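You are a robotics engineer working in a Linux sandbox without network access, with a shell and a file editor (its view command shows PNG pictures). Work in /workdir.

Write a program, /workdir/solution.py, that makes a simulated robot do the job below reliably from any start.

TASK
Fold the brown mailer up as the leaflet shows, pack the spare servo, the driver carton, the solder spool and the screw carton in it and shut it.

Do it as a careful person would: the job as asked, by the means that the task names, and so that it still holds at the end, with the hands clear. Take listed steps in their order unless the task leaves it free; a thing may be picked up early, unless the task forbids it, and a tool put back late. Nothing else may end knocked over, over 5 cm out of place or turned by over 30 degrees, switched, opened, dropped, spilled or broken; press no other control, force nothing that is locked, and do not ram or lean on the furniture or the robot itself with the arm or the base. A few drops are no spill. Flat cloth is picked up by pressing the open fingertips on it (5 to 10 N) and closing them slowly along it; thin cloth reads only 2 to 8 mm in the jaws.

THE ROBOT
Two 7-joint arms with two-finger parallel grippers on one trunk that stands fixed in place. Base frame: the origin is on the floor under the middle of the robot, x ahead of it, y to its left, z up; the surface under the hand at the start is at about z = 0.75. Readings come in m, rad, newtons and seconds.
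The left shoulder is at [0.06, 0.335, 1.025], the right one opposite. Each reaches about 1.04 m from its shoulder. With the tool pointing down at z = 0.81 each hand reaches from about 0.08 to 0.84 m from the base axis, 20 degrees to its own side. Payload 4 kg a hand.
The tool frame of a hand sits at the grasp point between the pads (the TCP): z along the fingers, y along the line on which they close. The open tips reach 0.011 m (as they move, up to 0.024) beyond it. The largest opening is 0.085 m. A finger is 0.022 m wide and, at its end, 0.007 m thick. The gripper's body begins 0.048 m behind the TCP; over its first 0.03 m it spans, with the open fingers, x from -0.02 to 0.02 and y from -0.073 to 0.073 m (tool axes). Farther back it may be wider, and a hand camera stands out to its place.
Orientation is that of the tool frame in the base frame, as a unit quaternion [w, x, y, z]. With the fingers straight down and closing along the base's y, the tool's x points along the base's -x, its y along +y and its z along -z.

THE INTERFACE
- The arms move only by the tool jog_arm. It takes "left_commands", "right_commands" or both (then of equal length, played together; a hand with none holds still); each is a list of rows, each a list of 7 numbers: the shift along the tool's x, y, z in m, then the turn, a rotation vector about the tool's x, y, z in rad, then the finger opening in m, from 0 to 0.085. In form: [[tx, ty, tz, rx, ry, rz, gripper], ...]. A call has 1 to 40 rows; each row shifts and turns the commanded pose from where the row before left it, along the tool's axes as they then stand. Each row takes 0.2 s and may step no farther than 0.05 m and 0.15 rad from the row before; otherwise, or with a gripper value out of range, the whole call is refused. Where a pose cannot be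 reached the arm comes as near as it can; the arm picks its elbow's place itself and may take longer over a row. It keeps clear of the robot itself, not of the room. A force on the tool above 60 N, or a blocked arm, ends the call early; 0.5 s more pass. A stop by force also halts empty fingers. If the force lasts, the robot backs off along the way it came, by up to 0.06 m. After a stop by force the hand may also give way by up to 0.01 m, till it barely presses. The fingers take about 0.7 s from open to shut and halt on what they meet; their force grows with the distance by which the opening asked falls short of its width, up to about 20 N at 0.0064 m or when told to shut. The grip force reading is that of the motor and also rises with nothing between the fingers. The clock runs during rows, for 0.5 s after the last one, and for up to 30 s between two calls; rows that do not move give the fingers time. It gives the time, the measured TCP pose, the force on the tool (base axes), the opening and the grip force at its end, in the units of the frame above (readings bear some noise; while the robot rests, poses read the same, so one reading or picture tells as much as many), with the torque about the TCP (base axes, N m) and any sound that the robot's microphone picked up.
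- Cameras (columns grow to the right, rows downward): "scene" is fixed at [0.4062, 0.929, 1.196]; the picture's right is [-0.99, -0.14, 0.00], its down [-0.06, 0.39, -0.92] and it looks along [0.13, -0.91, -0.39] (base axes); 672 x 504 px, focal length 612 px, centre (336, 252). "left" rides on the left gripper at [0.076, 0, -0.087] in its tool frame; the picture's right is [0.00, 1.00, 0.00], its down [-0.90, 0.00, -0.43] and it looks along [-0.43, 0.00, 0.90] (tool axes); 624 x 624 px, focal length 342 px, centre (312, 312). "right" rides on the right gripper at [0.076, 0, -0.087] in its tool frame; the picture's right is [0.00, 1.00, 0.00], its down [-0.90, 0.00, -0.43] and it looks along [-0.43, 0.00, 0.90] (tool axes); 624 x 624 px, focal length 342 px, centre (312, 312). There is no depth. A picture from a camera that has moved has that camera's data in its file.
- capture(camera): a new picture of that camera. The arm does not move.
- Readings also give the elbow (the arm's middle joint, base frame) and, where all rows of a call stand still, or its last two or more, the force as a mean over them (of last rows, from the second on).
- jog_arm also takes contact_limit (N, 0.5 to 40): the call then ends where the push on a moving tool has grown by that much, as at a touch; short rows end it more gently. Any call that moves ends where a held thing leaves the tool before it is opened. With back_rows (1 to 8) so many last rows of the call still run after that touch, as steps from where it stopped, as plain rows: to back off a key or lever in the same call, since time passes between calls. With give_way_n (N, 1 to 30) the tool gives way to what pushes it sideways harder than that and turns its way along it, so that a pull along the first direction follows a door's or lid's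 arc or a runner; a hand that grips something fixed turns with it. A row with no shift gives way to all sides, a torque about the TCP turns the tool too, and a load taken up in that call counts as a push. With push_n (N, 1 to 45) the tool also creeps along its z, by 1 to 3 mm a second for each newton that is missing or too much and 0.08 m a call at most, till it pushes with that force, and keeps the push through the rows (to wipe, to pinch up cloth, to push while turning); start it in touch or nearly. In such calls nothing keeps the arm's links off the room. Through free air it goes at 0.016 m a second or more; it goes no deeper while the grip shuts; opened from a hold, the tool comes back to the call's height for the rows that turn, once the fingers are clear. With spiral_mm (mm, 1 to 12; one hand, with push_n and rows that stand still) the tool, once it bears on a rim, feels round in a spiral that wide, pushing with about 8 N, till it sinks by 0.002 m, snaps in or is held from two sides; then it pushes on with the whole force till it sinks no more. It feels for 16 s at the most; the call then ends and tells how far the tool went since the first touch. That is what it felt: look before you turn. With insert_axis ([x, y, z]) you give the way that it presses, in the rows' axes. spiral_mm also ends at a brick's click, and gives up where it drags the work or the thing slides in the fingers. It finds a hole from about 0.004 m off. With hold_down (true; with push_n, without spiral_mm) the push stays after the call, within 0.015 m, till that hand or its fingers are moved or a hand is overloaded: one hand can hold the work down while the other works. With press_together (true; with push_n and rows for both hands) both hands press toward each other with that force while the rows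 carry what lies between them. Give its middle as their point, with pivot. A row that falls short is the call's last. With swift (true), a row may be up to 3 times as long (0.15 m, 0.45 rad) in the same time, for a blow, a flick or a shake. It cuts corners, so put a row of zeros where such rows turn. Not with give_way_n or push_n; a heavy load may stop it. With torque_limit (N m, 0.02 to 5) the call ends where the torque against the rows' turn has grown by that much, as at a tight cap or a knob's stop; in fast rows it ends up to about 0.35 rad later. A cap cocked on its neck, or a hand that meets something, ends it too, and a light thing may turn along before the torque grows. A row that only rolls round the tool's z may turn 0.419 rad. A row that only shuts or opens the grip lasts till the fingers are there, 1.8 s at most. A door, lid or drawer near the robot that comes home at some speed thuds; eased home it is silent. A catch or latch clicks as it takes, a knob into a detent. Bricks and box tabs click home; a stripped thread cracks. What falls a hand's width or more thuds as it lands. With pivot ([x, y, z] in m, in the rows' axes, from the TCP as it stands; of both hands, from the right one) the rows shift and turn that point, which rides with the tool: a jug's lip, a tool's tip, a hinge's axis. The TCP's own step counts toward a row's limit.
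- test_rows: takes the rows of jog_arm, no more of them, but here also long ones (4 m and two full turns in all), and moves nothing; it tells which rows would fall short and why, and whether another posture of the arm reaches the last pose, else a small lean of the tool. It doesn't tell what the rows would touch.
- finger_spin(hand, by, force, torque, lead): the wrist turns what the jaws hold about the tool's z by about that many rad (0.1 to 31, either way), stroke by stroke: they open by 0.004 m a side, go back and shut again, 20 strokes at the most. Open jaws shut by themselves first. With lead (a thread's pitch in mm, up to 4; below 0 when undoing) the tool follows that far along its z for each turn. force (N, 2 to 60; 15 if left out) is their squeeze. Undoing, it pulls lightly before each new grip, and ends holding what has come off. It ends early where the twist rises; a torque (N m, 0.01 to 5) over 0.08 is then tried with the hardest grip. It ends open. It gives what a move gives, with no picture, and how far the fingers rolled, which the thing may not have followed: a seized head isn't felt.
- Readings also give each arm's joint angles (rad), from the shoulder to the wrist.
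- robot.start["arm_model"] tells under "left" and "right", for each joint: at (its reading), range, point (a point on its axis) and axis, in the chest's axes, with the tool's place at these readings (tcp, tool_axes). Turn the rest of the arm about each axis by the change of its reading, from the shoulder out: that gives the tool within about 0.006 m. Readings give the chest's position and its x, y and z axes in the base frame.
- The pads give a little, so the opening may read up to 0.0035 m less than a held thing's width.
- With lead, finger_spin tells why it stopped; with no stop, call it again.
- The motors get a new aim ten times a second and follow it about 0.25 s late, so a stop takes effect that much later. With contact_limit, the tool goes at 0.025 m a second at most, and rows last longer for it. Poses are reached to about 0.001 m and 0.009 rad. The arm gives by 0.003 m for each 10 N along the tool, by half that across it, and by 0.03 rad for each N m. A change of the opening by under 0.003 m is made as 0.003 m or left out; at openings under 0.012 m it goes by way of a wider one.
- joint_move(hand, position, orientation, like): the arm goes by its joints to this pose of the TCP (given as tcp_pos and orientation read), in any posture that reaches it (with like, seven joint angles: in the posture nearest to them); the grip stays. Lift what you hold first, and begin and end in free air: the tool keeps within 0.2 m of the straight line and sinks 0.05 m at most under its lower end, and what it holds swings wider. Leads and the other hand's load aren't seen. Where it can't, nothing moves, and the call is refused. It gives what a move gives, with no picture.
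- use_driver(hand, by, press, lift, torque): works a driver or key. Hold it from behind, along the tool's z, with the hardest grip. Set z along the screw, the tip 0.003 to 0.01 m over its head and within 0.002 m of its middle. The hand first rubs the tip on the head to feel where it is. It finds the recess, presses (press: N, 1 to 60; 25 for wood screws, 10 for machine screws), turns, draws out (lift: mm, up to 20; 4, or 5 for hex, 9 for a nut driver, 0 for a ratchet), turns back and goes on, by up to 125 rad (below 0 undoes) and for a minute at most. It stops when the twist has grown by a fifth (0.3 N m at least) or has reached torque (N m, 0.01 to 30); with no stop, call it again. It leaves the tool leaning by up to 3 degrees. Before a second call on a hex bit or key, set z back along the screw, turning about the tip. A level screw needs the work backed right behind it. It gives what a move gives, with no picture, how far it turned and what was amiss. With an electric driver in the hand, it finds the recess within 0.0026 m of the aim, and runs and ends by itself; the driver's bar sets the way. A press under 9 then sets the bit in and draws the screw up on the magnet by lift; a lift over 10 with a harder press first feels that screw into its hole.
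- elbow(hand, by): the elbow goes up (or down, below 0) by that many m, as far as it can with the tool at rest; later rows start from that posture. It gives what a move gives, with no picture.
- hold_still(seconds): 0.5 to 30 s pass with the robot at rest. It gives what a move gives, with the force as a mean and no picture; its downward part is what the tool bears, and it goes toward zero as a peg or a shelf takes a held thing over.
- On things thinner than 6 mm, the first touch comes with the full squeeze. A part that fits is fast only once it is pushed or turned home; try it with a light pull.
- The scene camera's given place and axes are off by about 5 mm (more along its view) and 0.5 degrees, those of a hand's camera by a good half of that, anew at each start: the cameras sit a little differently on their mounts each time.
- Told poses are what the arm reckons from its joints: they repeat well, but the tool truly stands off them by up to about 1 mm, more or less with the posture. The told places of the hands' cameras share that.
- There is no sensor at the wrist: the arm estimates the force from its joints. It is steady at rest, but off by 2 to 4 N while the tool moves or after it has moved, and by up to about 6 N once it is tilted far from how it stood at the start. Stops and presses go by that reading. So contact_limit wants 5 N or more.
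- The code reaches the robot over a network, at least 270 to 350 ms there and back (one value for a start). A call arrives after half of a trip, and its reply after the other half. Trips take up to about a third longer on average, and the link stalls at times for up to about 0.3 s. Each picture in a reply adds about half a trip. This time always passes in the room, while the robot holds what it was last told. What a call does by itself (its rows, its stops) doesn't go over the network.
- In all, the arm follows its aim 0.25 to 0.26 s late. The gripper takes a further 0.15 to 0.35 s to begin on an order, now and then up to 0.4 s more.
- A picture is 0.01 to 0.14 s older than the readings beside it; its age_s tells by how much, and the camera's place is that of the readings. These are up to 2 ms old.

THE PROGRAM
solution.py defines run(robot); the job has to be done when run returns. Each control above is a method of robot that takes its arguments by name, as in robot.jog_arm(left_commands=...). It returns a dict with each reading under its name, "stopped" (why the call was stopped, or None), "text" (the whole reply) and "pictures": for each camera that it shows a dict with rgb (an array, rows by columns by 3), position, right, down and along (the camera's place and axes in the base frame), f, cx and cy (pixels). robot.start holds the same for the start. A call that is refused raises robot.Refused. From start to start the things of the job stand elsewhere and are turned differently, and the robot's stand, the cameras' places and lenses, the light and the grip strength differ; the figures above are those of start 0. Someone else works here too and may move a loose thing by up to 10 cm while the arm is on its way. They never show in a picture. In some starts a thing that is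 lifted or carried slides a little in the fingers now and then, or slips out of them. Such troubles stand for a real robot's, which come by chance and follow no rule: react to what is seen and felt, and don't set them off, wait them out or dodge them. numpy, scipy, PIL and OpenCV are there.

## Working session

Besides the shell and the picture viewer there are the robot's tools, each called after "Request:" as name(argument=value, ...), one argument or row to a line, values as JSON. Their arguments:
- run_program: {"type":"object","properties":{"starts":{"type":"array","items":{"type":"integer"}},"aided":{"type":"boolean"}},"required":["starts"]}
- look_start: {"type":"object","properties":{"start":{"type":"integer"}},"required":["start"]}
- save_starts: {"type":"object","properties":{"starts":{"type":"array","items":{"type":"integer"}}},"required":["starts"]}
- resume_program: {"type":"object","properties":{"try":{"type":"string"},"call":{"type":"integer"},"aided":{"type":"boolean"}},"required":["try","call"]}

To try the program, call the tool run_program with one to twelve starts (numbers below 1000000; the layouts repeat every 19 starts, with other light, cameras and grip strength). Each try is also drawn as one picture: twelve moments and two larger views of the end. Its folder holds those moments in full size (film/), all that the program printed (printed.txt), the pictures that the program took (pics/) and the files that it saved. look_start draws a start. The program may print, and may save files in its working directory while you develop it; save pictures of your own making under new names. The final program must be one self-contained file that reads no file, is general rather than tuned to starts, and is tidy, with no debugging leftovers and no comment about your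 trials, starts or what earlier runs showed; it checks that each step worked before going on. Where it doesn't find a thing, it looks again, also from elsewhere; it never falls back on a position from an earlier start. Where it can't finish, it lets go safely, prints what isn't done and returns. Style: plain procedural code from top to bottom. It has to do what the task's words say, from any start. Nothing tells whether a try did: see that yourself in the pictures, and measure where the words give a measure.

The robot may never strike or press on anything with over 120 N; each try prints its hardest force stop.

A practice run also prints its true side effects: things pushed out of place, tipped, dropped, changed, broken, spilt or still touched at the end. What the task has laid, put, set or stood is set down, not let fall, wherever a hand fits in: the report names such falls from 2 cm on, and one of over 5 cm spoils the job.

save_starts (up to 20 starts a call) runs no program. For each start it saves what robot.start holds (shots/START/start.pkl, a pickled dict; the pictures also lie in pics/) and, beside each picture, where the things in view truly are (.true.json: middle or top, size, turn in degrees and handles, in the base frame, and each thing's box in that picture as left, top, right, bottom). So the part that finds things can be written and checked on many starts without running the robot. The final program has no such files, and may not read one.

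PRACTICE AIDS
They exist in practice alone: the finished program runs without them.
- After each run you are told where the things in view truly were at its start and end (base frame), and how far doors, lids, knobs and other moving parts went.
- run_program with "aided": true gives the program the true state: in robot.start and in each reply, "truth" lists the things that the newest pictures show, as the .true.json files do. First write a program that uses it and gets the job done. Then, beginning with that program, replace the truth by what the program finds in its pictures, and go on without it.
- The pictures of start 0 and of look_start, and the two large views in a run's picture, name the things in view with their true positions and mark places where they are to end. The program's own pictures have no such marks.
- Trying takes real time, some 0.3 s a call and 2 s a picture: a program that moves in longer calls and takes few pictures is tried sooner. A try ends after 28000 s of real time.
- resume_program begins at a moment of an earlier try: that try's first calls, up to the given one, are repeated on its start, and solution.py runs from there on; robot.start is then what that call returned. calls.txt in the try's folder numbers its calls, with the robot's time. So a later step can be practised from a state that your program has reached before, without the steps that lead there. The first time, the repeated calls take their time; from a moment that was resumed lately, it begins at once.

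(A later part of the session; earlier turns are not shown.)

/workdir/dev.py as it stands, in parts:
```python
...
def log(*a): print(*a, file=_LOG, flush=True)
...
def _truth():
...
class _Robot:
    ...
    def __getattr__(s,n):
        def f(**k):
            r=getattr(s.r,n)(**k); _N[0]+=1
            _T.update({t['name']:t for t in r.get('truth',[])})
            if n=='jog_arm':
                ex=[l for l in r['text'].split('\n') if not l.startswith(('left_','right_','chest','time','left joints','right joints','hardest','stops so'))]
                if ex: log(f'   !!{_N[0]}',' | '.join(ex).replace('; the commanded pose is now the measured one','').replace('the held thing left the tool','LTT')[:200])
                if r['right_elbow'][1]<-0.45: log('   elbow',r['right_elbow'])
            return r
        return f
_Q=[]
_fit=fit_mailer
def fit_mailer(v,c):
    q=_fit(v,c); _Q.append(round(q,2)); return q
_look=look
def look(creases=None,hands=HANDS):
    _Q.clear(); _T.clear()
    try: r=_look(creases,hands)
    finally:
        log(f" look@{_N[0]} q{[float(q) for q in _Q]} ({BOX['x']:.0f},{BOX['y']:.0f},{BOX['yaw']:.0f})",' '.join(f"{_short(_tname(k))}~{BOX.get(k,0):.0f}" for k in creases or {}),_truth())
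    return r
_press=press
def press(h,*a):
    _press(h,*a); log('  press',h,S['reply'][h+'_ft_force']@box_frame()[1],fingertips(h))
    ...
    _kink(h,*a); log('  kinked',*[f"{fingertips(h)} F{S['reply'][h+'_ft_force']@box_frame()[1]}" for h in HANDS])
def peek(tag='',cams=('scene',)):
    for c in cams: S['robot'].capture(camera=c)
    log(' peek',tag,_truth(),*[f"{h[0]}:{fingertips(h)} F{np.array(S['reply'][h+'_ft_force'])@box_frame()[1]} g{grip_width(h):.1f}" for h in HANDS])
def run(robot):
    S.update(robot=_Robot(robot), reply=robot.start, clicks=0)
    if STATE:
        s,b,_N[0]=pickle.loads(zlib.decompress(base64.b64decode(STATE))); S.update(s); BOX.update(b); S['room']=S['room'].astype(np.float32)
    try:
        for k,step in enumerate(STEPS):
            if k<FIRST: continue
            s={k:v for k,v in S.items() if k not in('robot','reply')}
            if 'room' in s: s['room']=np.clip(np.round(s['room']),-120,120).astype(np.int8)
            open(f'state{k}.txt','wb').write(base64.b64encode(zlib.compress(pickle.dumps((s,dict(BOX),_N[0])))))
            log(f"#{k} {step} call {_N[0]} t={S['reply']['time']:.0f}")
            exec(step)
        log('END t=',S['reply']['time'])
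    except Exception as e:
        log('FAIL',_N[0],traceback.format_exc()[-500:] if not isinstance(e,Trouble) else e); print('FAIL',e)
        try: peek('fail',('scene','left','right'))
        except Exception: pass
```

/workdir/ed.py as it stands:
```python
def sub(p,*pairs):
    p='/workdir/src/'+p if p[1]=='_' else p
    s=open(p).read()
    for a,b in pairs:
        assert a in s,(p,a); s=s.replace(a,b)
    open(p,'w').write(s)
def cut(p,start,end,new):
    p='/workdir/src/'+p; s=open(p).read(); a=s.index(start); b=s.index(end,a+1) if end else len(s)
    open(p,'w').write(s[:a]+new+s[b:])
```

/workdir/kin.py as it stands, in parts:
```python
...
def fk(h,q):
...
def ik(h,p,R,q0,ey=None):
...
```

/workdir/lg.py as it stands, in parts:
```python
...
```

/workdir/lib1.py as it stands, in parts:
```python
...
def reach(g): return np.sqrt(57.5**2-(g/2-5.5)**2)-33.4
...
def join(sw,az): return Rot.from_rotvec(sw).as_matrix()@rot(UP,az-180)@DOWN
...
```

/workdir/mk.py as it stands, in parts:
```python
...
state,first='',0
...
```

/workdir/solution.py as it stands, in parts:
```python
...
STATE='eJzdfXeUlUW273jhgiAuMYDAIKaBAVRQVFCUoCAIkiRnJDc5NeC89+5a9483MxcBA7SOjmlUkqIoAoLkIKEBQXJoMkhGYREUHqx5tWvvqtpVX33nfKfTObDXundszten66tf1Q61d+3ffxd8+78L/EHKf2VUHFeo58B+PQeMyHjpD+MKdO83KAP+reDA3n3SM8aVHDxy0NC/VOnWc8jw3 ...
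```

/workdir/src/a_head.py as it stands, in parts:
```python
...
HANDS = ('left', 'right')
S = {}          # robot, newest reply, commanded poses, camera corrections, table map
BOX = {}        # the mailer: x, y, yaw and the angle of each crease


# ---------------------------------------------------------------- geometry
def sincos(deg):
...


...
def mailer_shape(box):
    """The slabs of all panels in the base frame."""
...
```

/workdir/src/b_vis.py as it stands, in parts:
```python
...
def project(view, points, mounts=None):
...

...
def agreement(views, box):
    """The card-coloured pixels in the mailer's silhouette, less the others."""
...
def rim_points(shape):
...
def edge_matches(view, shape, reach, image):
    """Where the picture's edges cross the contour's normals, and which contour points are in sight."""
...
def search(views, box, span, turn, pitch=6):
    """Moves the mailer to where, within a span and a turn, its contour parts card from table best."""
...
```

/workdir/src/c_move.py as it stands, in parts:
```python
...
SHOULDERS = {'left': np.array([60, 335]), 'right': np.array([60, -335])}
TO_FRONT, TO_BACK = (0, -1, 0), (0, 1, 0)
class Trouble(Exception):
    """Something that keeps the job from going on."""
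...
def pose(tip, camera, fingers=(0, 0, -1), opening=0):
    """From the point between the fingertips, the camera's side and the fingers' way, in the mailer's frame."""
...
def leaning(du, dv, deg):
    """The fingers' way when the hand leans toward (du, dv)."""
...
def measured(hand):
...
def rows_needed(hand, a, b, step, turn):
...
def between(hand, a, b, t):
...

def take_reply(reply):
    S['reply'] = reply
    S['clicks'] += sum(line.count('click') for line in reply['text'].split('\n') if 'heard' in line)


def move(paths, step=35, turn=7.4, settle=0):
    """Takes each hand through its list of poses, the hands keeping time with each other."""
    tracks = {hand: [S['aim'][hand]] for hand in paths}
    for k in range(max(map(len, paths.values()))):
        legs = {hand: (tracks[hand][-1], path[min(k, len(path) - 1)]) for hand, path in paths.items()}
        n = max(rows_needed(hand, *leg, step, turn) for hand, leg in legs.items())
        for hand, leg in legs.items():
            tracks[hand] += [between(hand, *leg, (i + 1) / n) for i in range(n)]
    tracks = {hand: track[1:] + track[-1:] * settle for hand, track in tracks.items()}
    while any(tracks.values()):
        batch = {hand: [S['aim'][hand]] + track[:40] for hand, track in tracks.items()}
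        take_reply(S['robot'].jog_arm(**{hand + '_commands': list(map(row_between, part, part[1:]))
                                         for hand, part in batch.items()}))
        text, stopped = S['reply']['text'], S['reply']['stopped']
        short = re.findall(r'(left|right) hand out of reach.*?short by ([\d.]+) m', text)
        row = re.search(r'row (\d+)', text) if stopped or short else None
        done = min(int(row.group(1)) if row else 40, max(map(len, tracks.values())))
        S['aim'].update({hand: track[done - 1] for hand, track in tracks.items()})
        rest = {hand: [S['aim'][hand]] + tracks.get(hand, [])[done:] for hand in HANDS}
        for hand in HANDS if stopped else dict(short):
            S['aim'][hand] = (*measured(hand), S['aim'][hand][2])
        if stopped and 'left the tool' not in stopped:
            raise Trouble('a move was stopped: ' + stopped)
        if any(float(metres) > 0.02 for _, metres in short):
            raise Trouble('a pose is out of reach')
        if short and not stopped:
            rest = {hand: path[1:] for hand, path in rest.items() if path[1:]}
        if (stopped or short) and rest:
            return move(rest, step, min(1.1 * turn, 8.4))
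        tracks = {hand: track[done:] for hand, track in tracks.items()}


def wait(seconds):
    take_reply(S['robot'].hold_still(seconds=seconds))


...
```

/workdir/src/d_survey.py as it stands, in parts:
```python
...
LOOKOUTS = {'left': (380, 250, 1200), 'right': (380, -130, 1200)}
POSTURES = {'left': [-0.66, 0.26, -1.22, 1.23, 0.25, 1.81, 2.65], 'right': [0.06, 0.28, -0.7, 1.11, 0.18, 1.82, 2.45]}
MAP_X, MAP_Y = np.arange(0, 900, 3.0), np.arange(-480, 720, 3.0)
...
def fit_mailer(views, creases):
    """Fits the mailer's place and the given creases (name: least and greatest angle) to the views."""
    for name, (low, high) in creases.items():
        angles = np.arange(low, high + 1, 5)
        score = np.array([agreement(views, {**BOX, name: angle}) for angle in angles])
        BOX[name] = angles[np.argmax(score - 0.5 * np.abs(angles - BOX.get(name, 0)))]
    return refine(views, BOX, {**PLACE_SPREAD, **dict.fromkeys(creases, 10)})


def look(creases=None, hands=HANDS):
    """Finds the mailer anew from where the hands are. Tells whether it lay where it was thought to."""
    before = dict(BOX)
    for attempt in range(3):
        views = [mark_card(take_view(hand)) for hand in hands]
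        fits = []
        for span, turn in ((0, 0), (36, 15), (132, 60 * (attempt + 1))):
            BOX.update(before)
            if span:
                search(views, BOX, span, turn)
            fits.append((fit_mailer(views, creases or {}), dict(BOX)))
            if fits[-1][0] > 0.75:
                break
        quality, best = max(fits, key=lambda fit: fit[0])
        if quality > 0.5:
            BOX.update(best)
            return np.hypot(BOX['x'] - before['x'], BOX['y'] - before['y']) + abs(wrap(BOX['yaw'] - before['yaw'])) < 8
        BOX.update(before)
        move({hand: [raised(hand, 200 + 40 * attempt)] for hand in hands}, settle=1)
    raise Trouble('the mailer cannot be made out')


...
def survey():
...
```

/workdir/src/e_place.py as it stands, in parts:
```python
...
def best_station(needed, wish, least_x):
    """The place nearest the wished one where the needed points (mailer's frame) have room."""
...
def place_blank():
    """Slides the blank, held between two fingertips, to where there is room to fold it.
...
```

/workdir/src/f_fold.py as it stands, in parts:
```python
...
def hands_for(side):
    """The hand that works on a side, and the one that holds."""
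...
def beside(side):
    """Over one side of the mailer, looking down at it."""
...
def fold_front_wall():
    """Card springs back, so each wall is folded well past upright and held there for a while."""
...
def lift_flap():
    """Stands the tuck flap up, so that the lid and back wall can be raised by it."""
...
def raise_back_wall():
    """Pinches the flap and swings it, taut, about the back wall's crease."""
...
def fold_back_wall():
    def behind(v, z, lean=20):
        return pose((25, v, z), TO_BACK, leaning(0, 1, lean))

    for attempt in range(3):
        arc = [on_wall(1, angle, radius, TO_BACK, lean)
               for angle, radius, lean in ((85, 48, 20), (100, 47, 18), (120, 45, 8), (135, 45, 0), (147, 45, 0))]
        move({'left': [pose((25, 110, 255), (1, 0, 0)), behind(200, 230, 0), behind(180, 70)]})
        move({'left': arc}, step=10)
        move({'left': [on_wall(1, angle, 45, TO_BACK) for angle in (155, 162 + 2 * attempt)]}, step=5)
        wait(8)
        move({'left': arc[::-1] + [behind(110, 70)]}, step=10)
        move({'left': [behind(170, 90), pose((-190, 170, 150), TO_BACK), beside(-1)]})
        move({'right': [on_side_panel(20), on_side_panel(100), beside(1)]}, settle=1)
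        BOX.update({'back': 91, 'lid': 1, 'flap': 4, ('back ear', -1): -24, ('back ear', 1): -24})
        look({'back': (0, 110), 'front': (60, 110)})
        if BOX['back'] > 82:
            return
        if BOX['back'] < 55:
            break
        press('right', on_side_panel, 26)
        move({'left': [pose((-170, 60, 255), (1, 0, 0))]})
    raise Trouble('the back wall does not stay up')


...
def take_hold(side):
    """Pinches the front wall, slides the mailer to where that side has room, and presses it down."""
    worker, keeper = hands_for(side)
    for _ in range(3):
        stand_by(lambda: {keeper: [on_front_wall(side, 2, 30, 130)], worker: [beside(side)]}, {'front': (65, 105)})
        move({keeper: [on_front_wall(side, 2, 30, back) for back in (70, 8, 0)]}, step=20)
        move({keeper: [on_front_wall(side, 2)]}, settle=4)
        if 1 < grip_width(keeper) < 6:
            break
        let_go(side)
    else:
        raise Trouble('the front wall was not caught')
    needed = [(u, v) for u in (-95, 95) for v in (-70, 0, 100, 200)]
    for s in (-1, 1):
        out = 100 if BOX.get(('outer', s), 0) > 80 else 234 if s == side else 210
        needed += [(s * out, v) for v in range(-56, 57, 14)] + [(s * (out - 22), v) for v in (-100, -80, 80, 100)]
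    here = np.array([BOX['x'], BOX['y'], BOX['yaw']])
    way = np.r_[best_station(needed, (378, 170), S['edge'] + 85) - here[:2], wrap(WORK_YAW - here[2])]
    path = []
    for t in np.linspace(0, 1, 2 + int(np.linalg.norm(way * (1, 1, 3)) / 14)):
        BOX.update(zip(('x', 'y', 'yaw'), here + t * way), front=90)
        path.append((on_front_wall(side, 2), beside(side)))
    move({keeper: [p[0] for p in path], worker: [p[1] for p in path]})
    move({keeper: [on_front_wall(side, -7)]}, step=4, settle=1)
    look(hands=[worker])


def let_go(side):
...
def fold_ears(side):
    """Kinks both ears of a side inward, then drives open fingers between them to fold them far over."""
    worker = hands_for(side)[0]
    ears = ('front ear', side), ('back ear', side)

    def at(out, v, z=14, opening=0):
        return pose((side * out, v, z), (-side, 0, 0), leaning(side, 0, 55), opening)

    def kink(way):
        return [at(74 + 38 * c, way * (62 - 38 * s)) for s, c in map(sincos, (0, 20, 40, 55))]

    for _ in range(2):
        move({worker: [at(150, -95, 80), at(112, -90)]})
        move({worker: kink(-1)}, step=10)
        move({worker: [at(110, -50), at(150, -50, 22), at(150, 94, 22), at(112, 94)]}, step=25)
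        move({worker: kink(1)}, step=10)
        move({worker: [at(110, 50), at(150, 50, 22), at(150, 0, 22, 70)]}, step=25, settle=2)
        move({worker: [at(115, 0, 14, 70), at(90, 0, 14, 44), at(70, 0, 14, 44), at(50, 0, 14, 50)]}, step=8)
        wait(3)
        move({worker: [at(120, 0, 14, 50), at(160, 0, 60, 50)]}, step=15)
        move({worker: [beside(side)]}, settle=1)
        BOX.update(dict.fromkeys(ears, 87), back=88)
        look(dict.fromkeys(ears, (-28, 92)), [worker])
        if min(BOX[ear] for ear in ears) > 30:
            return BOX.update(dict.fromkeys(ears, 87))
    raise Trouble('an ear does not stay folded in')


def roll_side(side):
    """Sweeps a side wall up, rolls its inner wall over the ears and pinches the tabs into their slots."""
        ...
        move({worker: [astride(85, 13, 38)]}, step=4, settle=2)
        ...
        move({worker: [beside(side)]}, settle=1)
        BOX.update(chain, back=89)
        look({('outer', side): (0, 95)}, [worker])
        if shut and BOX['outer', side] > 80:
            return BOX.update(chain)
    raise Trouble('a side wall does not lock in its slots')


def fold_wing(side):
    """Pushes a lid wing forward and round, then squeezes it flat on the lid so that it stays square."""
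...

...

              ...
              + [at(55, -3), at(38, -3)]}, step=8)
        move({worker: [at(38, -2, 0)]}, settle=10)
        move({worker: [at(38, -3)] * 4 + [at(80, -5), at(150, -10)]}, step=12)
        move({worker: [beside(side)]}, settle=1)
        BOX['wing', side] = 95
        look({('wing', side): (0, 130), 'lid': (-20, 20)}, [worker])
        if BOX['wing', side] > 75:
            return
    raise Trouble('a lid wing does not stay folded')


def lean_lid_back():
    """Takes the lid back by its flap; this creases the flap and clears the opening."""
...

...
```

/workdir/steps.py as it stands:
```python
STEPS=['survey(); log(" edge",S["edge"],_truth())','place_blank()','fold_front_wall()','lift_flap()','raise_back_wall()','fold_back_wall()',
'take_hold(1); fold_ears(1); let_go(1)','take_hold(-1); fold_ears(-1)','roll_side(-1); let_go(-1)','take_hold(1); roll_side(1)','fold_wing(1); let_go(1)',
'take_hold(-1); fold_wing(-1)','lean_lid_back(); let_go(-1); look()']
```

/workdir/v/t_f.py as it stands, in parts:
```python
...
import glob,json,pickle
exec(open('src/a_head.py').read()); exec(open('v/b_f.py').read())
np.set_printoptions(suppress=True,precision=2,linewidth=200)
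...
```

View /workdir/v/a.png

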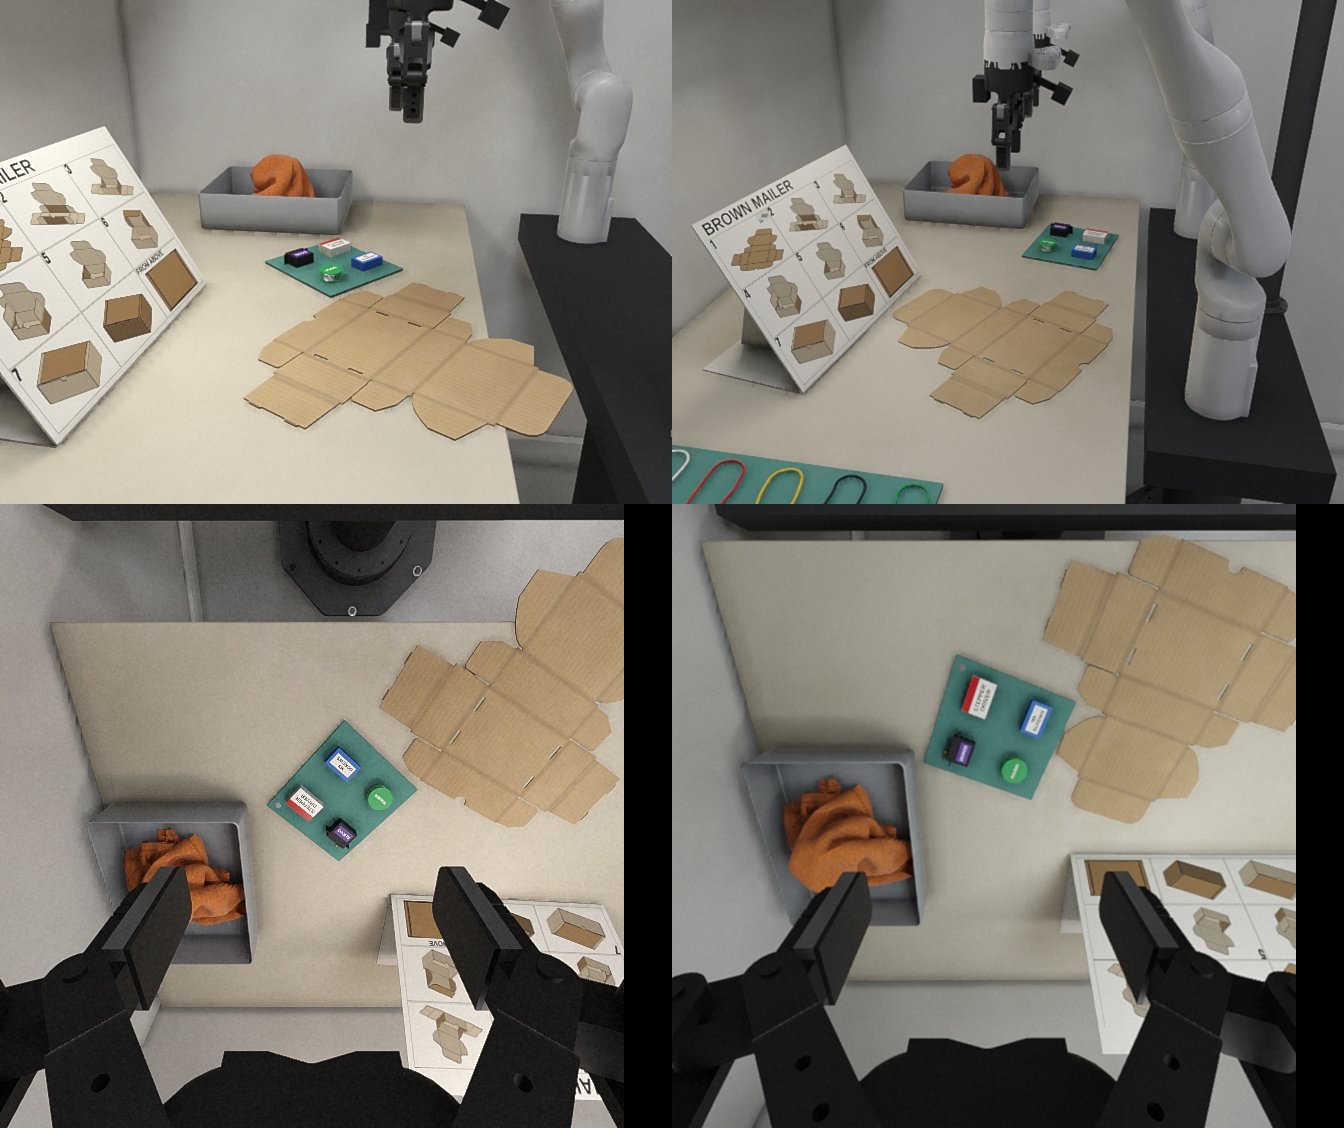

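```bash
cd /workdir
python3 - <<'E'
from ed import *
cut('c_move.py','def take_reply','def wait','''def take_reply(reply):
    S['reply'] = reply


def keep_elbows_in():
    """A wall may stand close beside the robot, so an elbow that has swung outward is lifted back."""
    for hand, side, leeway in (('left', 1, 170), ('right', -1, -75)):
        place, tool = measured(hand)
        wrist = (place - 334 * tool[:, 2])[:2] - SHOULDERS[hand]
        elbow = 1000 * np.array(S['reply'][hand + '_elbow'][:2]) - SHOULDERS[hand]
        swung = side * np.linalg.det([wrist, elbow]) / np.linalg.norm(wrist)
        if swung > 25 and side * elbow[1] > leeway and np.linalg.norm(S['reply'][hand + '_ft_force']) < 7:
            take_reply(S['robot'].elbow(hand=hand, by=0.2))


def rows_per_call(right_track):
    """So few that the right elbow cannot swing past its shoulder unnoticed."""
    track = [S['aim']['right']] + right_track
    swing = np.cumsum([rows_needed('right', a, b, 5, 1) for a, b in zip(track, track[1:])])
    return min([40, *np.flatnonzero(swing > max(25, (1000 * S['reply']['right_elbow'][1] + 350) / 3))])


def move(paths, step=35, turn=7.4, settle=0, patience=8):
    """Takes each hand through its list of poses, the hands keeping time with each other."""
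    tracks = {hand: [S['aim'][hand]] for hand in paths}
    for k in range(max(map(len, paths.values()))):
        legs = {hand: (tracks[hand][-1], path[min(k, len(path) - 1)]) for hand, path in paths.items()}
        n = max(rows_needed(hand, *leg, step, turn) for hand, leg in legs.items())
        for hand, leg in legs.items():
            tracks[hand] += [between(hand, *leg, (i + 1) / n) for i in range(n)]
    tracks = {hand: track[1:] + track[-1:] * settle for hand, track in tracks.items()}
    while any(tracks.values()):
        count = rows_per_call(tracks.get('right', []))
        batch = {hand: [S['aim'][hand]] + track[:count] for hand, track in tracks.items()}
        take_reply(S['robot'].jog_arm(**{hand + '_commands': list(map(row_between, part, part[1:]))
                                         for hand, part in batch.items()}))
        text, stopped = S['reply']['text'], S['reply']['stopped']
        short = re.findall(r'(left|right) hand out of reach.*?short by ([\\d.]+) m', text)
        row = re.search(r'row (\\d+)', text) if stopped or short else None
        done = min(int(row.group(1)) if row else count, max(map(len, tracks.values())))
        S['aim'].update({hand: track[done - 1] for hand, track in tracks.items()})
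        rest = {hand: [S['aim'][hand]] + tracks.get(hand, [])[done:] for hand in HANDS}
        for hand in HANDS if stopped else dict(short):
            S['aim'][hand] = (*measured(hand), S['aim'][hand][2])
        if stopped and 'left the tool' not in stopped:
            raise Trouble('a move was stopped: ' + stopped)
        if any(float(metres) > 0.02 or patience == 0 for _, metres in short):
            raise Trouble('a pose is out of reach')
        keep_elbows_in()
        if short and not stopped:
            rest = {hand: path[1:] for hand, path in rest.items() if path[1:]}
        if (stopped or short) and rest:
            return move(rest, step, min(1.1 * turn, 8.4), patience=patience - 1)
        tracks = {hand: track[done:] for hand, track in tracks.items()}


''')
sub('f_fold.py',("best_station(needed, (378, 170), S['edge'] + 85)","best_station(needed, (378, 170), max(372, S['edge'] + 85))"))
cut('f_fold.py','def lean_lid_back',None,'''def lean_lid_back(side):
    """Takes the lid back by its flap; this creases the flap and clears the opening."""
    worker = hands_for(side)[0]

    def on_flap(back, lean, opening=0, above=0):
        (s, c), (ls, lc) = sincos(back), sincos(lean)
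        return pose((0, 57 + 105 * s - 33 * ls, 59.5 + 105 * c + 33 * lc + above),
                    (-side, 0, 0), leaning(0, -1, lean), opening)

    for _ in range(2):
        move({worker: [pose((side * 170, 20, 250), (-side, 0, 0), opening=70), on_flap(2, 0, 70, 50), on_flap(2, 0, 70)]})
        move({worker: [on_flap(2, 0)]}, settle=5)
        move({worker: list(map(on_flap, np.linspace(10, 85, 9), np.linspace(3, 25, 9)))
              + list(map(on_flap, np.linspace(80, 42, 5), np.linspace(24, 14, 5)))}, step=12)
        move({worker: [on_flap(42, 14, 50)] * 4
              + [on_flap(42, 8, 50, 60), pose((side * 170, 60, 230), (-side, 0, 0)), beside(side)]}, settle=1)
        BOX.update(lid=-42, flap=56)
        look({'lid': (-70, 10), 'flap': (0, 80)}, [worker])
        if BOX['lid'] < -25:
            return
    raise Trouble('the lid does not stay back')
''')
open('steps0.py','w').write('''STEPS=['survey(); log(" edge",S["edge"],_truth())','place_blank()','fold_front_wall()','lift_flap()','raise_back_wall()','fold_back_wall()',
'take_hold(-1); fold_ears(-1); let_go(-1)','take_hold(1); fold_ears(1)','roll_side(1); let_go(1)','take_hold(-1); roll_side(-1)','fold_wing(-1); let_go(-1)',
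'take_hold(1); fold_wing(1)','lean_lid_back(1); let_go(1); look()']
''')
sub('dev.py',("""                if r['right_elbow'][1]<-0.45: log('   elbow',r['right_elbow'])
""","""                if r['right_elbow'][1]<-0.335: log('   ELBOW',_N[0],r['right_elbow'])
            if n=='elbow': log(f"   lift{_N[0]} {k['hand']} {S['reply'][k['hand']+'_elbow'][1]:.2f}>{r[k['hand']+'_elbow'][1]:.2f} dt{r['time']-S['reply']['time']:.1f} Fz",*[f"{S['reply'][h+'_ft_force'][2]:.0f}>{r[h+'_ft_force'][2]:.0f}" for h in HANDS])
"""),
("    q=_fit(v,c); _Q.append(round(q,2)); return q","""    q=_fit(v,c); _Q.append(round(q,2))
    if len(_Q)==1:
        ims=[]
        for view in v:
            im=np.uint8(view['rgb'][...,::-1]).copy(); sh=mailer_shape(BOX); i,t,n,seen=edge_matches(view,sh,2.5,'card'); P=project(view,rim_points(sh))
            good=set(i[np.abs(((P[i]-t)*n).sum(1))<1.5]) if len(i) else set()
            for j in seen: cv2.circle(im,tuple(map(int,P[j].round())),2,(0,200,0) if j in good else (0,0,255),-1)
            ims.append(im)
        cv2.imwrite(f'look{_N[0]:03d}.jpg',np.hstack(ims))
    return q"""),(", clicks=0",""))
E
cp steps0.py steps.py; python3 - <<'E'
import kin,numpy as np
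D=np.diag([-1.,1,-1])
for ey in (-270,-250):
    q,e=kin.ik('right',np.array([380,-130,1200]),D,np.array([0.06, 0.28, -0.7, 1.11, 0.18, 1.82, 2.45]),ey); print(q.round(2),e,kin.fk('right',q)[2][3].round())
from scipy.optimize import least_squares
from scipy.spatial.transform import Rotation as Rot
def f(q):
    a,b,J=kin.fk('right',q); return np.r_[a-[380,-130,1200],300*Rot.from_matrix(b@D.T).as_rotvec(),100*q[2]]
q=least_squares(f,q).x; print(q.round(2),kin.fk('right',q)[2][3].round())
E
python3 mk.py 99 049_start7 6
```

```text
[ 0.98  0.17  0.55  1.19 -0.09  1.8   2.69] 0.004347937132755868 [ 108. -270. 1439.]
[ 1.2   0.2   0.87  1.2  -0.16  1.81  2.76] 0.004984831547519468 [  99. -250. 1436.]
[ 0.56  0.17  0.    1.18 -0.    1.79  2.59] [ 123. -297. 1440.]
runs/049_start7 ['#6 take_hold(1); fold_ears(1); let_go(1) call 88 t=216\n']
```

```bash
cd /workdir && python3 - <<'E'
from ed import *
sub('d_survey.py',("'right': [0.06, 0.28, -0.7, 1.11, 0.18, 1.82, 2.45]}","'right': [0.98, 0.17, 0.55, 1.19, -0.09, 1.8, 2.69]}"))
E
python3 mk.py 99 049_start7 6; sed -n 85,90p runs/049_start7/calls.txt; head -3 runs/049_start7/calls.txt
```

```text
runs/049_start7 ['#6 take_hold(1); fold_ears(1); let_go(1) call 88 t=216\n']
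85 213.7 s jog_arm
86 215.5 s jog_arm
87 215.8 s capture
88 216.4 s capture
89 220.7 s jog_arm
90 221.0 s capture
1 1.9 s joint_move
2 4.5 s joint_move
3 5.7 s jog_arm
```

Request:
resume_program(
  try="049_start7",
  call=88,
  aided=true,
)

```text
start 7: the program ran to its end; ended at 478 s after 111 calls; force stops 0; side effects: spares box is still touched; spares box front is still touched; picture: runs/050_start7/film.png
truly, at the start (base frame, m): brown mailer middle [0.322, 0.162, 0.751], turned -108.0 degrees; spare servo middle [0.457, -0.166, 0.766], turned 160.0 degrees; brown mailer inside top [0.325, 0.161, 0.753], turned -108.0 degrees; driver carton middle [0.378, -0.136, 0.764], turned 160.0 degrees; solder spool middle [0.488, -0.081, 0.765], turned 160.0 degrees; screw carton middle [0.409, -0.052, 0.764], turned 160.0 degrees; brown mailer left back ear middle [0.432, 0.235, 0.751], turned to 0.0 degrees (shut 90.0, open 0.0); brown mailer left lid wing middle [0.508, 0.199, 0.751], turned to 0.0 degrees (shut 90.0, open 0.0); brown mailer left wall top middle [0.368, 0.3, 0.751], turned to 0.0 degrees (shut 90.0, open 0.0); brown mailer left inner wall middle [0.378, 0.33, 0.751], turned to 0.0 degrees (shut 90.0, open 0.0); brown mailer left outer wall middle [0.357, 0.269, 0.751], turned to -0.0 degrees (shut 90.0, open 0.0); picking board middle [0.433, -0.109, 0.753], turned 160.0 degrees; brown mailer back wall middle [0.401, 0.136, 0.751], turned to -0.0 degrees (shut 90.0, open 0.0); brown mailer lid middle [0.478, 0.11, 0.751], turned to -0.0 degrees (shut 90.0, open 0.0); mailer leaflet middle [0.75, 0.238, 0.883], turned -90.0 degrees; brown mailer left front ear middle [0.277, 0.287, 0.751], turned to -0.0 degrees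 (shut 90.0, open 0.0)
truly, at the end (base frame, m): brown mailer middle [0.376, 0.174, 0.752], turned -90.0 degrees; brown mailer inside top [0.38, 0.174, 0.753], turned -90.0 degrees; screw carton middle [0.429, -0.048, 0.764], turned 153.0 degrees; brown mailer front wall middle [0.322, 0.174, 0.78], turned to 89.7 degrees (shut 90.0, open 0.0); brown mailer right front ear middle [0.346, 0.094, 0.779], turned to 89.5 degrees (shut 90.0, open 0.0); brown mailer right inner wall middle [0.376, 0.097, 0.782], turned to 101.6 degrees (shut 90.0, open 0.0); brown mailer right wall top middle [0.376, 0.094, 0.81], turned to 77.6 degrees (shut 90.0, open 0.0); brown mailer right back ear middle [0.409, 0.094, 0.781], turned to 89.5 degrees (shut 90.0, open 0.0); brown mailer left front ear middle [0.346, 0.254, 0.779], turned to 89.5 degrees (shut 90.0, open 0.0); brown mailer back wall middle [0.433, 0.174, 0.781], turned to 84.6 degrees (shut 90.0, open 0.0); brown mailer left inner wall middle [0.376, 0.25, 0.782], turned to 100.6 degrees (shut 90.0, open 0.0); brown mailer left outer wall middle [0.376, 0.257, 0.781], turned to 89.6 degrees (shut 90.0, open 0.0); brown mailer left wall top middle [0.376, 0.254, 0.81], turned to 78.5 degrees (shut 90.0, open 0.0); brown mailer left back ear middle [0.409, 0.254, 0.781], turned to 89.4 degrees (shut 90.0, open 0.0); brown mailer lid middle [0.441, 0.174, 0.861], turned to -0.4 degrees (shut 90.0, open 0.0); brown mailer left lid wing middle [0.421, 0.242, 0.864], turned to 101.0 degrees (shut 90.0, open 0.0)
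truly, parts that move: brown mailer left back ear turns from 90 (shut) to 0 (open) degrees: 0 at the start, -49.1 to 144.7 on the way, 89.4 at the end; brown mailer left lid wing turns from 90 (shut) to 0 (open) degrees: 0 at the start, 0 to 172 on the way, 101 at the end; brown mailer left wall top turns from 90 (shut) to 0 (open) degrees: 0 at the start, 0 to 97.9 on the way, 78.5 at the end; brown mailer left inner wall turns from 90 (shut) to 0 (open) degrees: 0 at the start, 0 to 107.5 on the way, 100.6 at the end; brown mailer left outer wall turns from 90 (shut) to 0 (open) degrees: -0 at the start, -0 to 90.5 on the way, 89.6 at the end; brown mailer back wall turns from 90 (shut) to 0 (open) degrees: -0 at the start, -0 to 153.8 on the way, 84.6 at the end; brown mailer lid turns from 90 (shut) to 0 (open) degrees: -0 at the start, -1.2 to 6.5 on the way, -0.4 at the end; brown mailer left front ear turns from 90 (shut) to 0 (open) degrees: -0 at the start, -1 to 154.6 on the way, 89.5 at the end
FAIL a lid wing does not stay folded
```

```bash
cd /workdir && python3 lg.py 050; ls runs/050_start7/*.jpg
```

```text
== runs/050_start7
#6 take_hold(-1); fold_ears(-1); let_go(-1) call 88 t=216
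   lift90 right -0.26>-0.22 dt3.0 Fz -0>-0 1>1
 look@92 q[0.57, 0.57, 0.57] (314,191,-87) FW~81 err 1.2,-0.7,-0.4 | FW=80 RBE=-23 TF=6
   lift96 left 0.51>0.46 dt1.9 Fz 0>-1 -0>0
 look@98 q[0.58, 0.58, 0.58] (374,228,-90)  err 0.0,-1.9,0.1 | BW=84 FW=90
   lift100 left 0.67>0.63 dt1.6 Fz 1>-0 12>11
   lift102 left 0.64>0.60 dt1.6 Fz -0>1 12>10
   lift104 left 0.60>0.58 dt1.3 Fz 0>-0 10>11
   lift106 left 0.59>0.56 dt1.4 Fz -1>-1 12>12
      (+2 alike)
 look@114 q[0.7, 0.68, 0.68] (375,228,-90) LFE~87 LBE~87 err -0.1,-1.9,0.3 | BW=82 LBE=84 LFE=90
#7 take_hold(1); fold_ears(1) call 116 t=277
 look@119 q[0.5, 0.51, 0.51] (374,226,-90) FW~86 err 1.4,-0.8,0.2 | FW=84
 look@124 q[0.5, 0.52, 0.52] (377,251,-90)  err 2.2,1.3,-0.2 | FW=90
 look@135 q[0.61, 0.6, 0.6] (377,251,-90) RFE~87 RBE~87 err 1.9,1.2,-0.1 | RBE=85 RFE=86
#8 roll_side(1); let_go(1) call 135 t=321
   ELBOW 136 [0.319, -0.35, 1.3561]
   lift137 right -0.35>-0.35 dt1.2 Fz 15>16 -0>0
   ELBOW 138 [0.3571, -0.393, 1.317]
   lift139 right -0.39>-0.39 dt1.1 Fz 4>4 1>1
   ELBOW 140 [0.4082, -0.3889, 1.2542]
   lift141 left 0.52>0.50 dt1.4 Fz -1>-1 1>1
   lift142 right -0.39>-0.25 dt4.3 Fz -1>-1 1>1
 look@153 q[0.63, 0.63, 0.63] (378,251,-90) ROW~90 err 2.4,-0.3,0.0 | BW=84 RFE=90 RIW=104 ROW=90 RWT=75
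#9 take_hold(-1); roll_side(-1) call 155 t=374
 look@161 q[0.47, 0.47, 0.47, 0.51, 0.51, 0.51] (378,252,-90) FW~90 err 0.9,-0.5,0.1 | RBE=90
 look@166 q[0.65, 0.66, 0.66] (374,172,-90)  err -0.6,-1.8,0.0 | 
   lift168 left 0.72>0.72 dt1.2 Fz -1>-0 4>4
   lift170 left 0.75>0.74 dt1.5 Fz 0>-1 3>3
   lift172 left 0.74>0.73 dt1.5 Fz -1>-0 2>2
      (+1 alike)
   lift176 left 0.70>0.65 dt2.1 Fz 1>1 17>19
 look@183 q[0.67, 0.66, 0.66] (373,173,-90) LOW~89 err -0.6,-1.8,0.0 | BW=86 LIW=103 LOW=90
#10 fold_wing(-1); let_go(-1) call 183 t=440
 look@189 q[0.87] (372,173,-89) LLW~49 LID~-8 err 0.2,-2.5,0.5 | BW=83 LIW=101 RIW=102 RWT=77
   !!192 stopped in row 4 (left hand): LTT
 look@196 q[0.97] (374,174,-90) LLW~56 LID~-6 err -0.3,-1.9,0.1 | BW=85
FAIL 196 a lid wing does not stay folded
 peek fail err -0.3,-1.9,0.1 | LBE=89 LLW=101 LWT=78 l:[-167.9  -43.9  149.9] F[-0.4  1.7 -0.3] g0.0 r:[ 15.9 -52.    7.7] F[ 0.1  0.8 10.8] g2.8
runs/050_start7/look092.jpg
runs/050_start7/look098.jpg
runs/050_start7/look114.jpg
runs/050_start7/look119.jpg
runs/050_start7/look124.jpg
runs/050_start7/look135.jpg
runs/050_start7/look153.jpg
runs/050_start7/look158.jpg
runs/050_start7/look166.jpg
runs/050_start7/look183.jpg
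runs/050_start7/look189.jpg
runs/050_start7/look196.jpg
```

```bash
cd /workdir && cat > v/k.py <<'E'
import sys,glob; sys.path.insert(0,'/workdir')
exec(''.join(open(f).read() for f in sorted(glob.glob('/workdir/src/[a-x]_*.py'))))
import kin
from scipy.spatial.transform import Rotation as Rot
np.set_printoptions(suppress=True,precision=0,linewidth=200)
Q0={'right':np.array([0.6,0.6,0,1.5,0,1,2.5]),'left':np.array([-0.6,0.6,-1,1.5,0.3,1,2.5])}
def top(h,P,q0=None,off=0):
    "IK with elbow at top (+off mm toward +y), no limits"
    sh=np.array([*SHOULDERS[h],1025.])
    def f(q):
        a,b,J=kin.fk(h,q); w=(a-334*b[:,2]-sh)[:2]; e=(J[3]-sh)[:2]
        return np.r_[a-P[0],300*Rot.from_matrix(b@P[1].T).as_rotvec(),np.linalg.det([w,e])/np.linalg.norm(w)-off,0.01*(q-Q0[h])]
    q=least_squares(f,Q0[h] if q0 is None else q0).x
    return q,kin.fk(h,q)[2][3]
def at(side,out, z, lean, opening, across, along, v, nod):
    (s, c), (ns, nc) = sincos(lean), sincos(nod)
    return pose((side * (out + across * c - along * s), v, z - across * s - along * c),TO_FRONT, (-side * s * nc, ns, -c * nc), opening)
def under(side,out, z, opening=0): return at(side,out, z, 40, opening, opening / 2 + 13, 6, -8, 0)
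if __name__=='__main__':
  for x,y in ((378,251),(378,170),(420,200)):
    for yaw in (-90,-105,-115):
        BOX.update(x=x,y=y,yaw=yaw); s=f'{x},{y},{yaw}:'
        for P in (under(1,222,22),under(1,83,93,36),at(1,85,13,0,38,-19,0,15,15)):
            q,e=top('right',P); s+=f' j5,6,7={np.degrees(q[4:])} ey{e[1]:.0f}'
        print(s)
E
python3 v/k.py; python3 - <<'E'
import cv2,numpy as np
r='/workdir/runs/050_start7/'
a=cv2.imread(r+'look119.jpg'); b=np.hstack([cv2.imread(r+'look124.jpg'),cv2.imread(r+'look189.jpg')])
cv2.imwrite('/workdir/v/a.png',np.vstack([a,b]))
E
```

```text
378,251,-90: j5,6,7=[-104.   36.  258.] ey-222 j5,6,7=[-92.  29. 225.] ey-166 j5,6,7=[ 16.  45. 105.] ey-31
378,251,-105: j5,6,7=[ 31. -46.  97.] ey-155 j5,6,7=[-135.   22.  247.] ey-143 j5,6,7=[16. 51. 89.] ey-20
378,251,-115: j5,6,7=[  8. -55.  92.] ey-81 j5,6,7=[ 13. -21.  82.] ey-123 j5,6,7=[15. 55. 79.] ey-12
378,170,-90: j5,6,7=[-95.  38. 264.] ey-291 j5,6,7=[-93.  33. 236.] ey-214 j5,6,7=[ 20.  34. 104.] ey-71
378,170,-105: j5,6,7=[-140.   51.  290.] ey-237 j5,6,7=[ 47. -29.  75.] ey-187 j5,6,7=[20. 40. 87.] ey-60
378,170,-115: j5,6,7=[ 17. -73. 106.] ey-121 j5,6,7=[ 20. -30.  84.] ey-160 j5,6,7=[19. 44. 78.] ey-52
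420,200,-90: j5,6,7=[-89.  37. 251.] ey-271 j5,6,7=[-83.  33. 224.] ey-201 j5,6,7=[ 17.  40. 110.] ey-59
420,200,-105: j5,6,7=[-135.   43.  278.] ey-224 j5,6,7=[-122.   26.  243.] ey-179 j5,6,7=[17. 45. 93.] ey-47
420,200,-115: j5,6,7=[ 20. -56. 100.] ey-146 j5,6,7=[ 28. -24.  77.] ey-156 j5,6,7=[17. 50. 83.] ey-39
```

View /workdir/v/a.png

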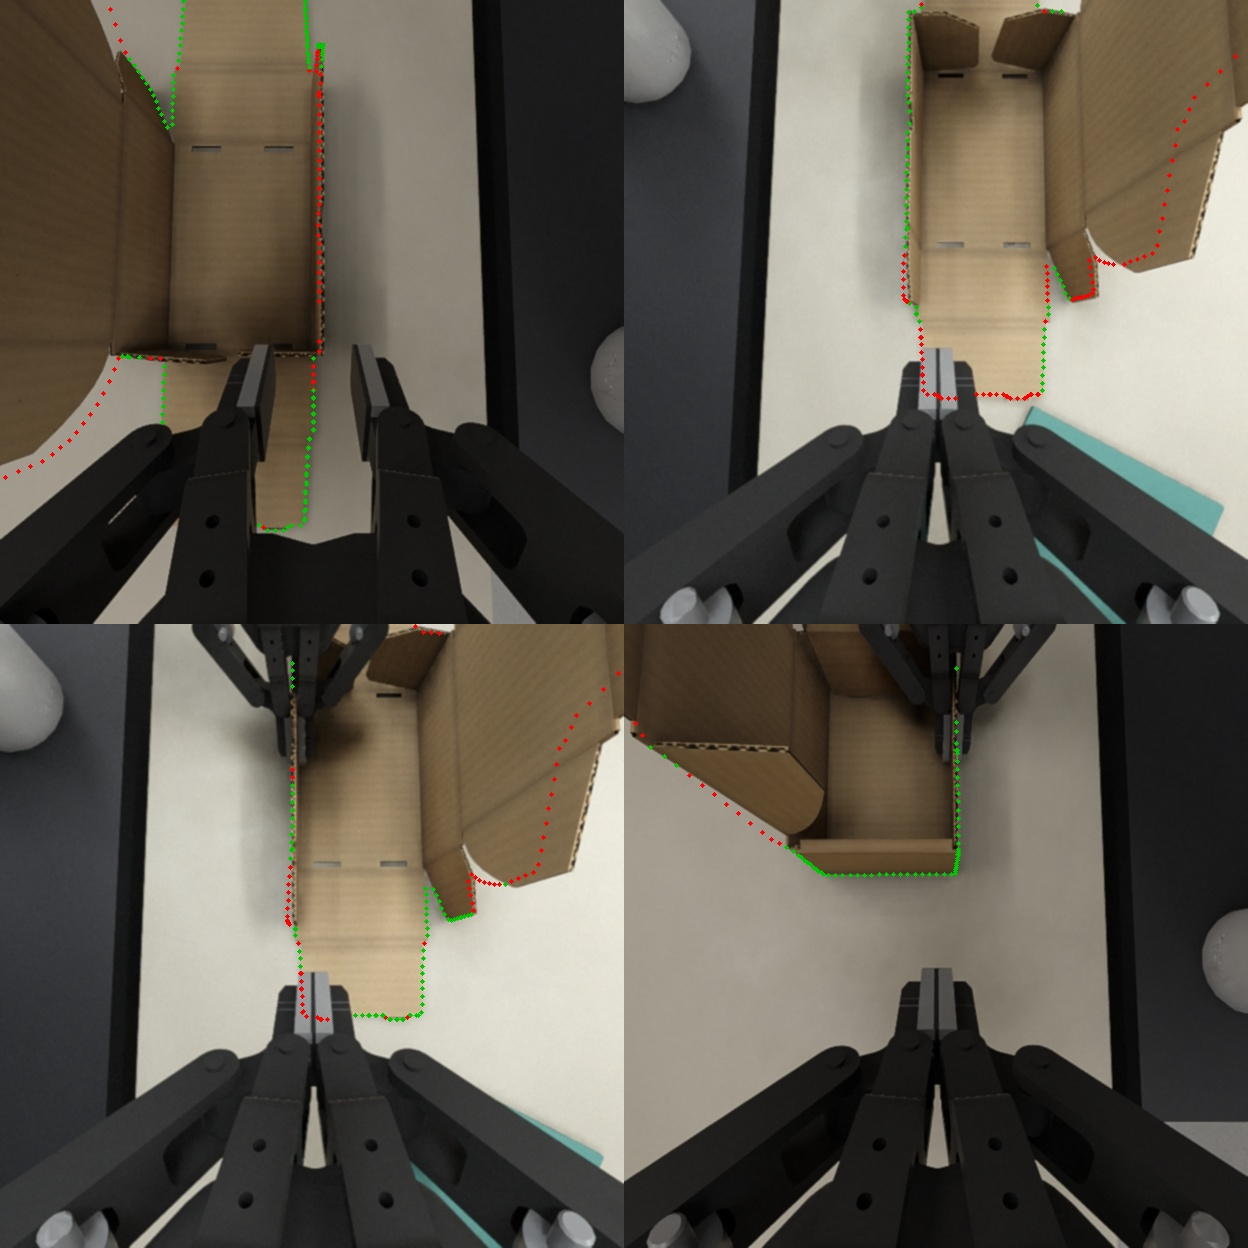

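```bash
cd /workdir
python3 - <<'E'
from ed import *
sub('c_move.py',("for hand, side, leeway in (('left', 1, 170), ('right', -1, -75)):","for hand, side, leeway in (('left', 1, 130), ('right', -1, 25)):"),
("if swung > 25 and side * elbow[1] > leeway and","if swung > leeway and side * elbow[1] > -75 and"))
sub('a_head.py',("BOX = {}        # the mailer: x, y, yaw and the angle of each crease\n","BOX = {}        # the mailer: x, y, yaw and the angle of each crease\nLOOSE = {}      # creases that stand free, each with its least and greatest likely angle\n"))
sub('d_survey.py',("fits.append((fit_mailer(views, creases or {}), dict(BOX)))","fits.append((fit_mailer(views, {**LOOSE, **(creases or {})}), dict(BOX)))"),
("""        angles = np.arange(low, high + 1, 5)
        score = np.array([agreement(views, {**BOX, name: angle}) for angle in angles])
        BOX[name] = angles[np.argmax(score - 0.5 * np.abs(angles - BOX.get(name, 0)))]
""","""        now = np.clip(BOX.get(name, 0), low, high)
        angles = np.r_[np.arange(now, low - 1, -4), np.arange(now + 4, high + 1, 4)]
        score = np.array([agreement(views, {**BOX, name: angle}) for angle in angles])
        BOX[name] = angles[np.argmax(score - 2 * np.abs(angles - now))]
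"""))
sub('f_fold.py',("        if BOX['back'] > 82:\n            return\n","        if BOX['back'] > 78:\n            return LOOSE.update(back=(74, 98), lid=(-6, 6))\n"),
("(378, 170), max(372","(378, 335 if side > 0 else 170), max(372"),
("BOX.update(dict.fromkeys(ears, 87), back=88)","BOX.update(dict.fromkeys(ears, 87))"),
("BOX.update(chain, back=89)","BOX.update(chain)"),
("""        move({worker: [at(38, -2, 0)]}, settle=10)
""","""        move({worker: [at(38, -2, 0)]}, settle=16)
        doubled = grip_width(worker) > 4.5
"""),
("""        look({('wing', side): (0, 130), 'lid': (-20, 20)}, [worker])
        if BOX['wing', side] > 75:
            return
""","""        look({('wing', side): (0, 95)}, [worker])
        if doubled and BOX['wing', side] > 40:
            return BOX.update({('wing', side): 95})
"""),
("""        if BOX['lid'] < -25:
            return
""","""        if BOX['lid'] < -25:
            return LOOSE.update(lid=(-60, -20), flap=(35, 75))
"""))
open('steps0.py','w').write('''STEPS=['survey(); log(" edge",S["edge"],_truth())','place_blank()','fold_front_wall()','lift_flap()','raise_back_wall()','fold_back_wall()',
'take_hold(-1); fold_ears(-1); let_go(-1)','take_hold(1); fold_ears(1); let_go(1)','take_hold(-1); roll_side(-1); let_go(-1)','take_hold(1); roll_side(1)','fold_wing(1); let_go(1)',
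'take_hold(-1); fold_wing(-1)','lean_lid_back(-1); let_go(-1); look()']
''')
sub('dev.py',("s,b,_N[0]=pickle.loads(zlib.decompress(base64.b64decode(STATE))); S.update(s)","s,b,_N[0]=pickle.loads(zlib.decompress(base64.b64decode(STATE))); LOOSE.update(s.pop('loose',{})); S.update(s)"),
("            if 'room' in s:","            s['loose']=dict(LOOSE)\n            if 'room' in s:"),
("for k in creases or {}),_truth())","for k in {**LOOSE,**(creases or {})}),_truth())"),
("def peek(","""_gw=grip_width
def grip_width(h):
    import sys
    f=sys._getframe(1).f_code.co_name
    if f not in('fingertips','peek','<listcomp>'): log(f'  g {f} {_gw(h):.1f}')
    return _gw(h)
def peek("""))
E
cp steps0.py steps.py; python3 mk.py
```

```text
(no output)
```

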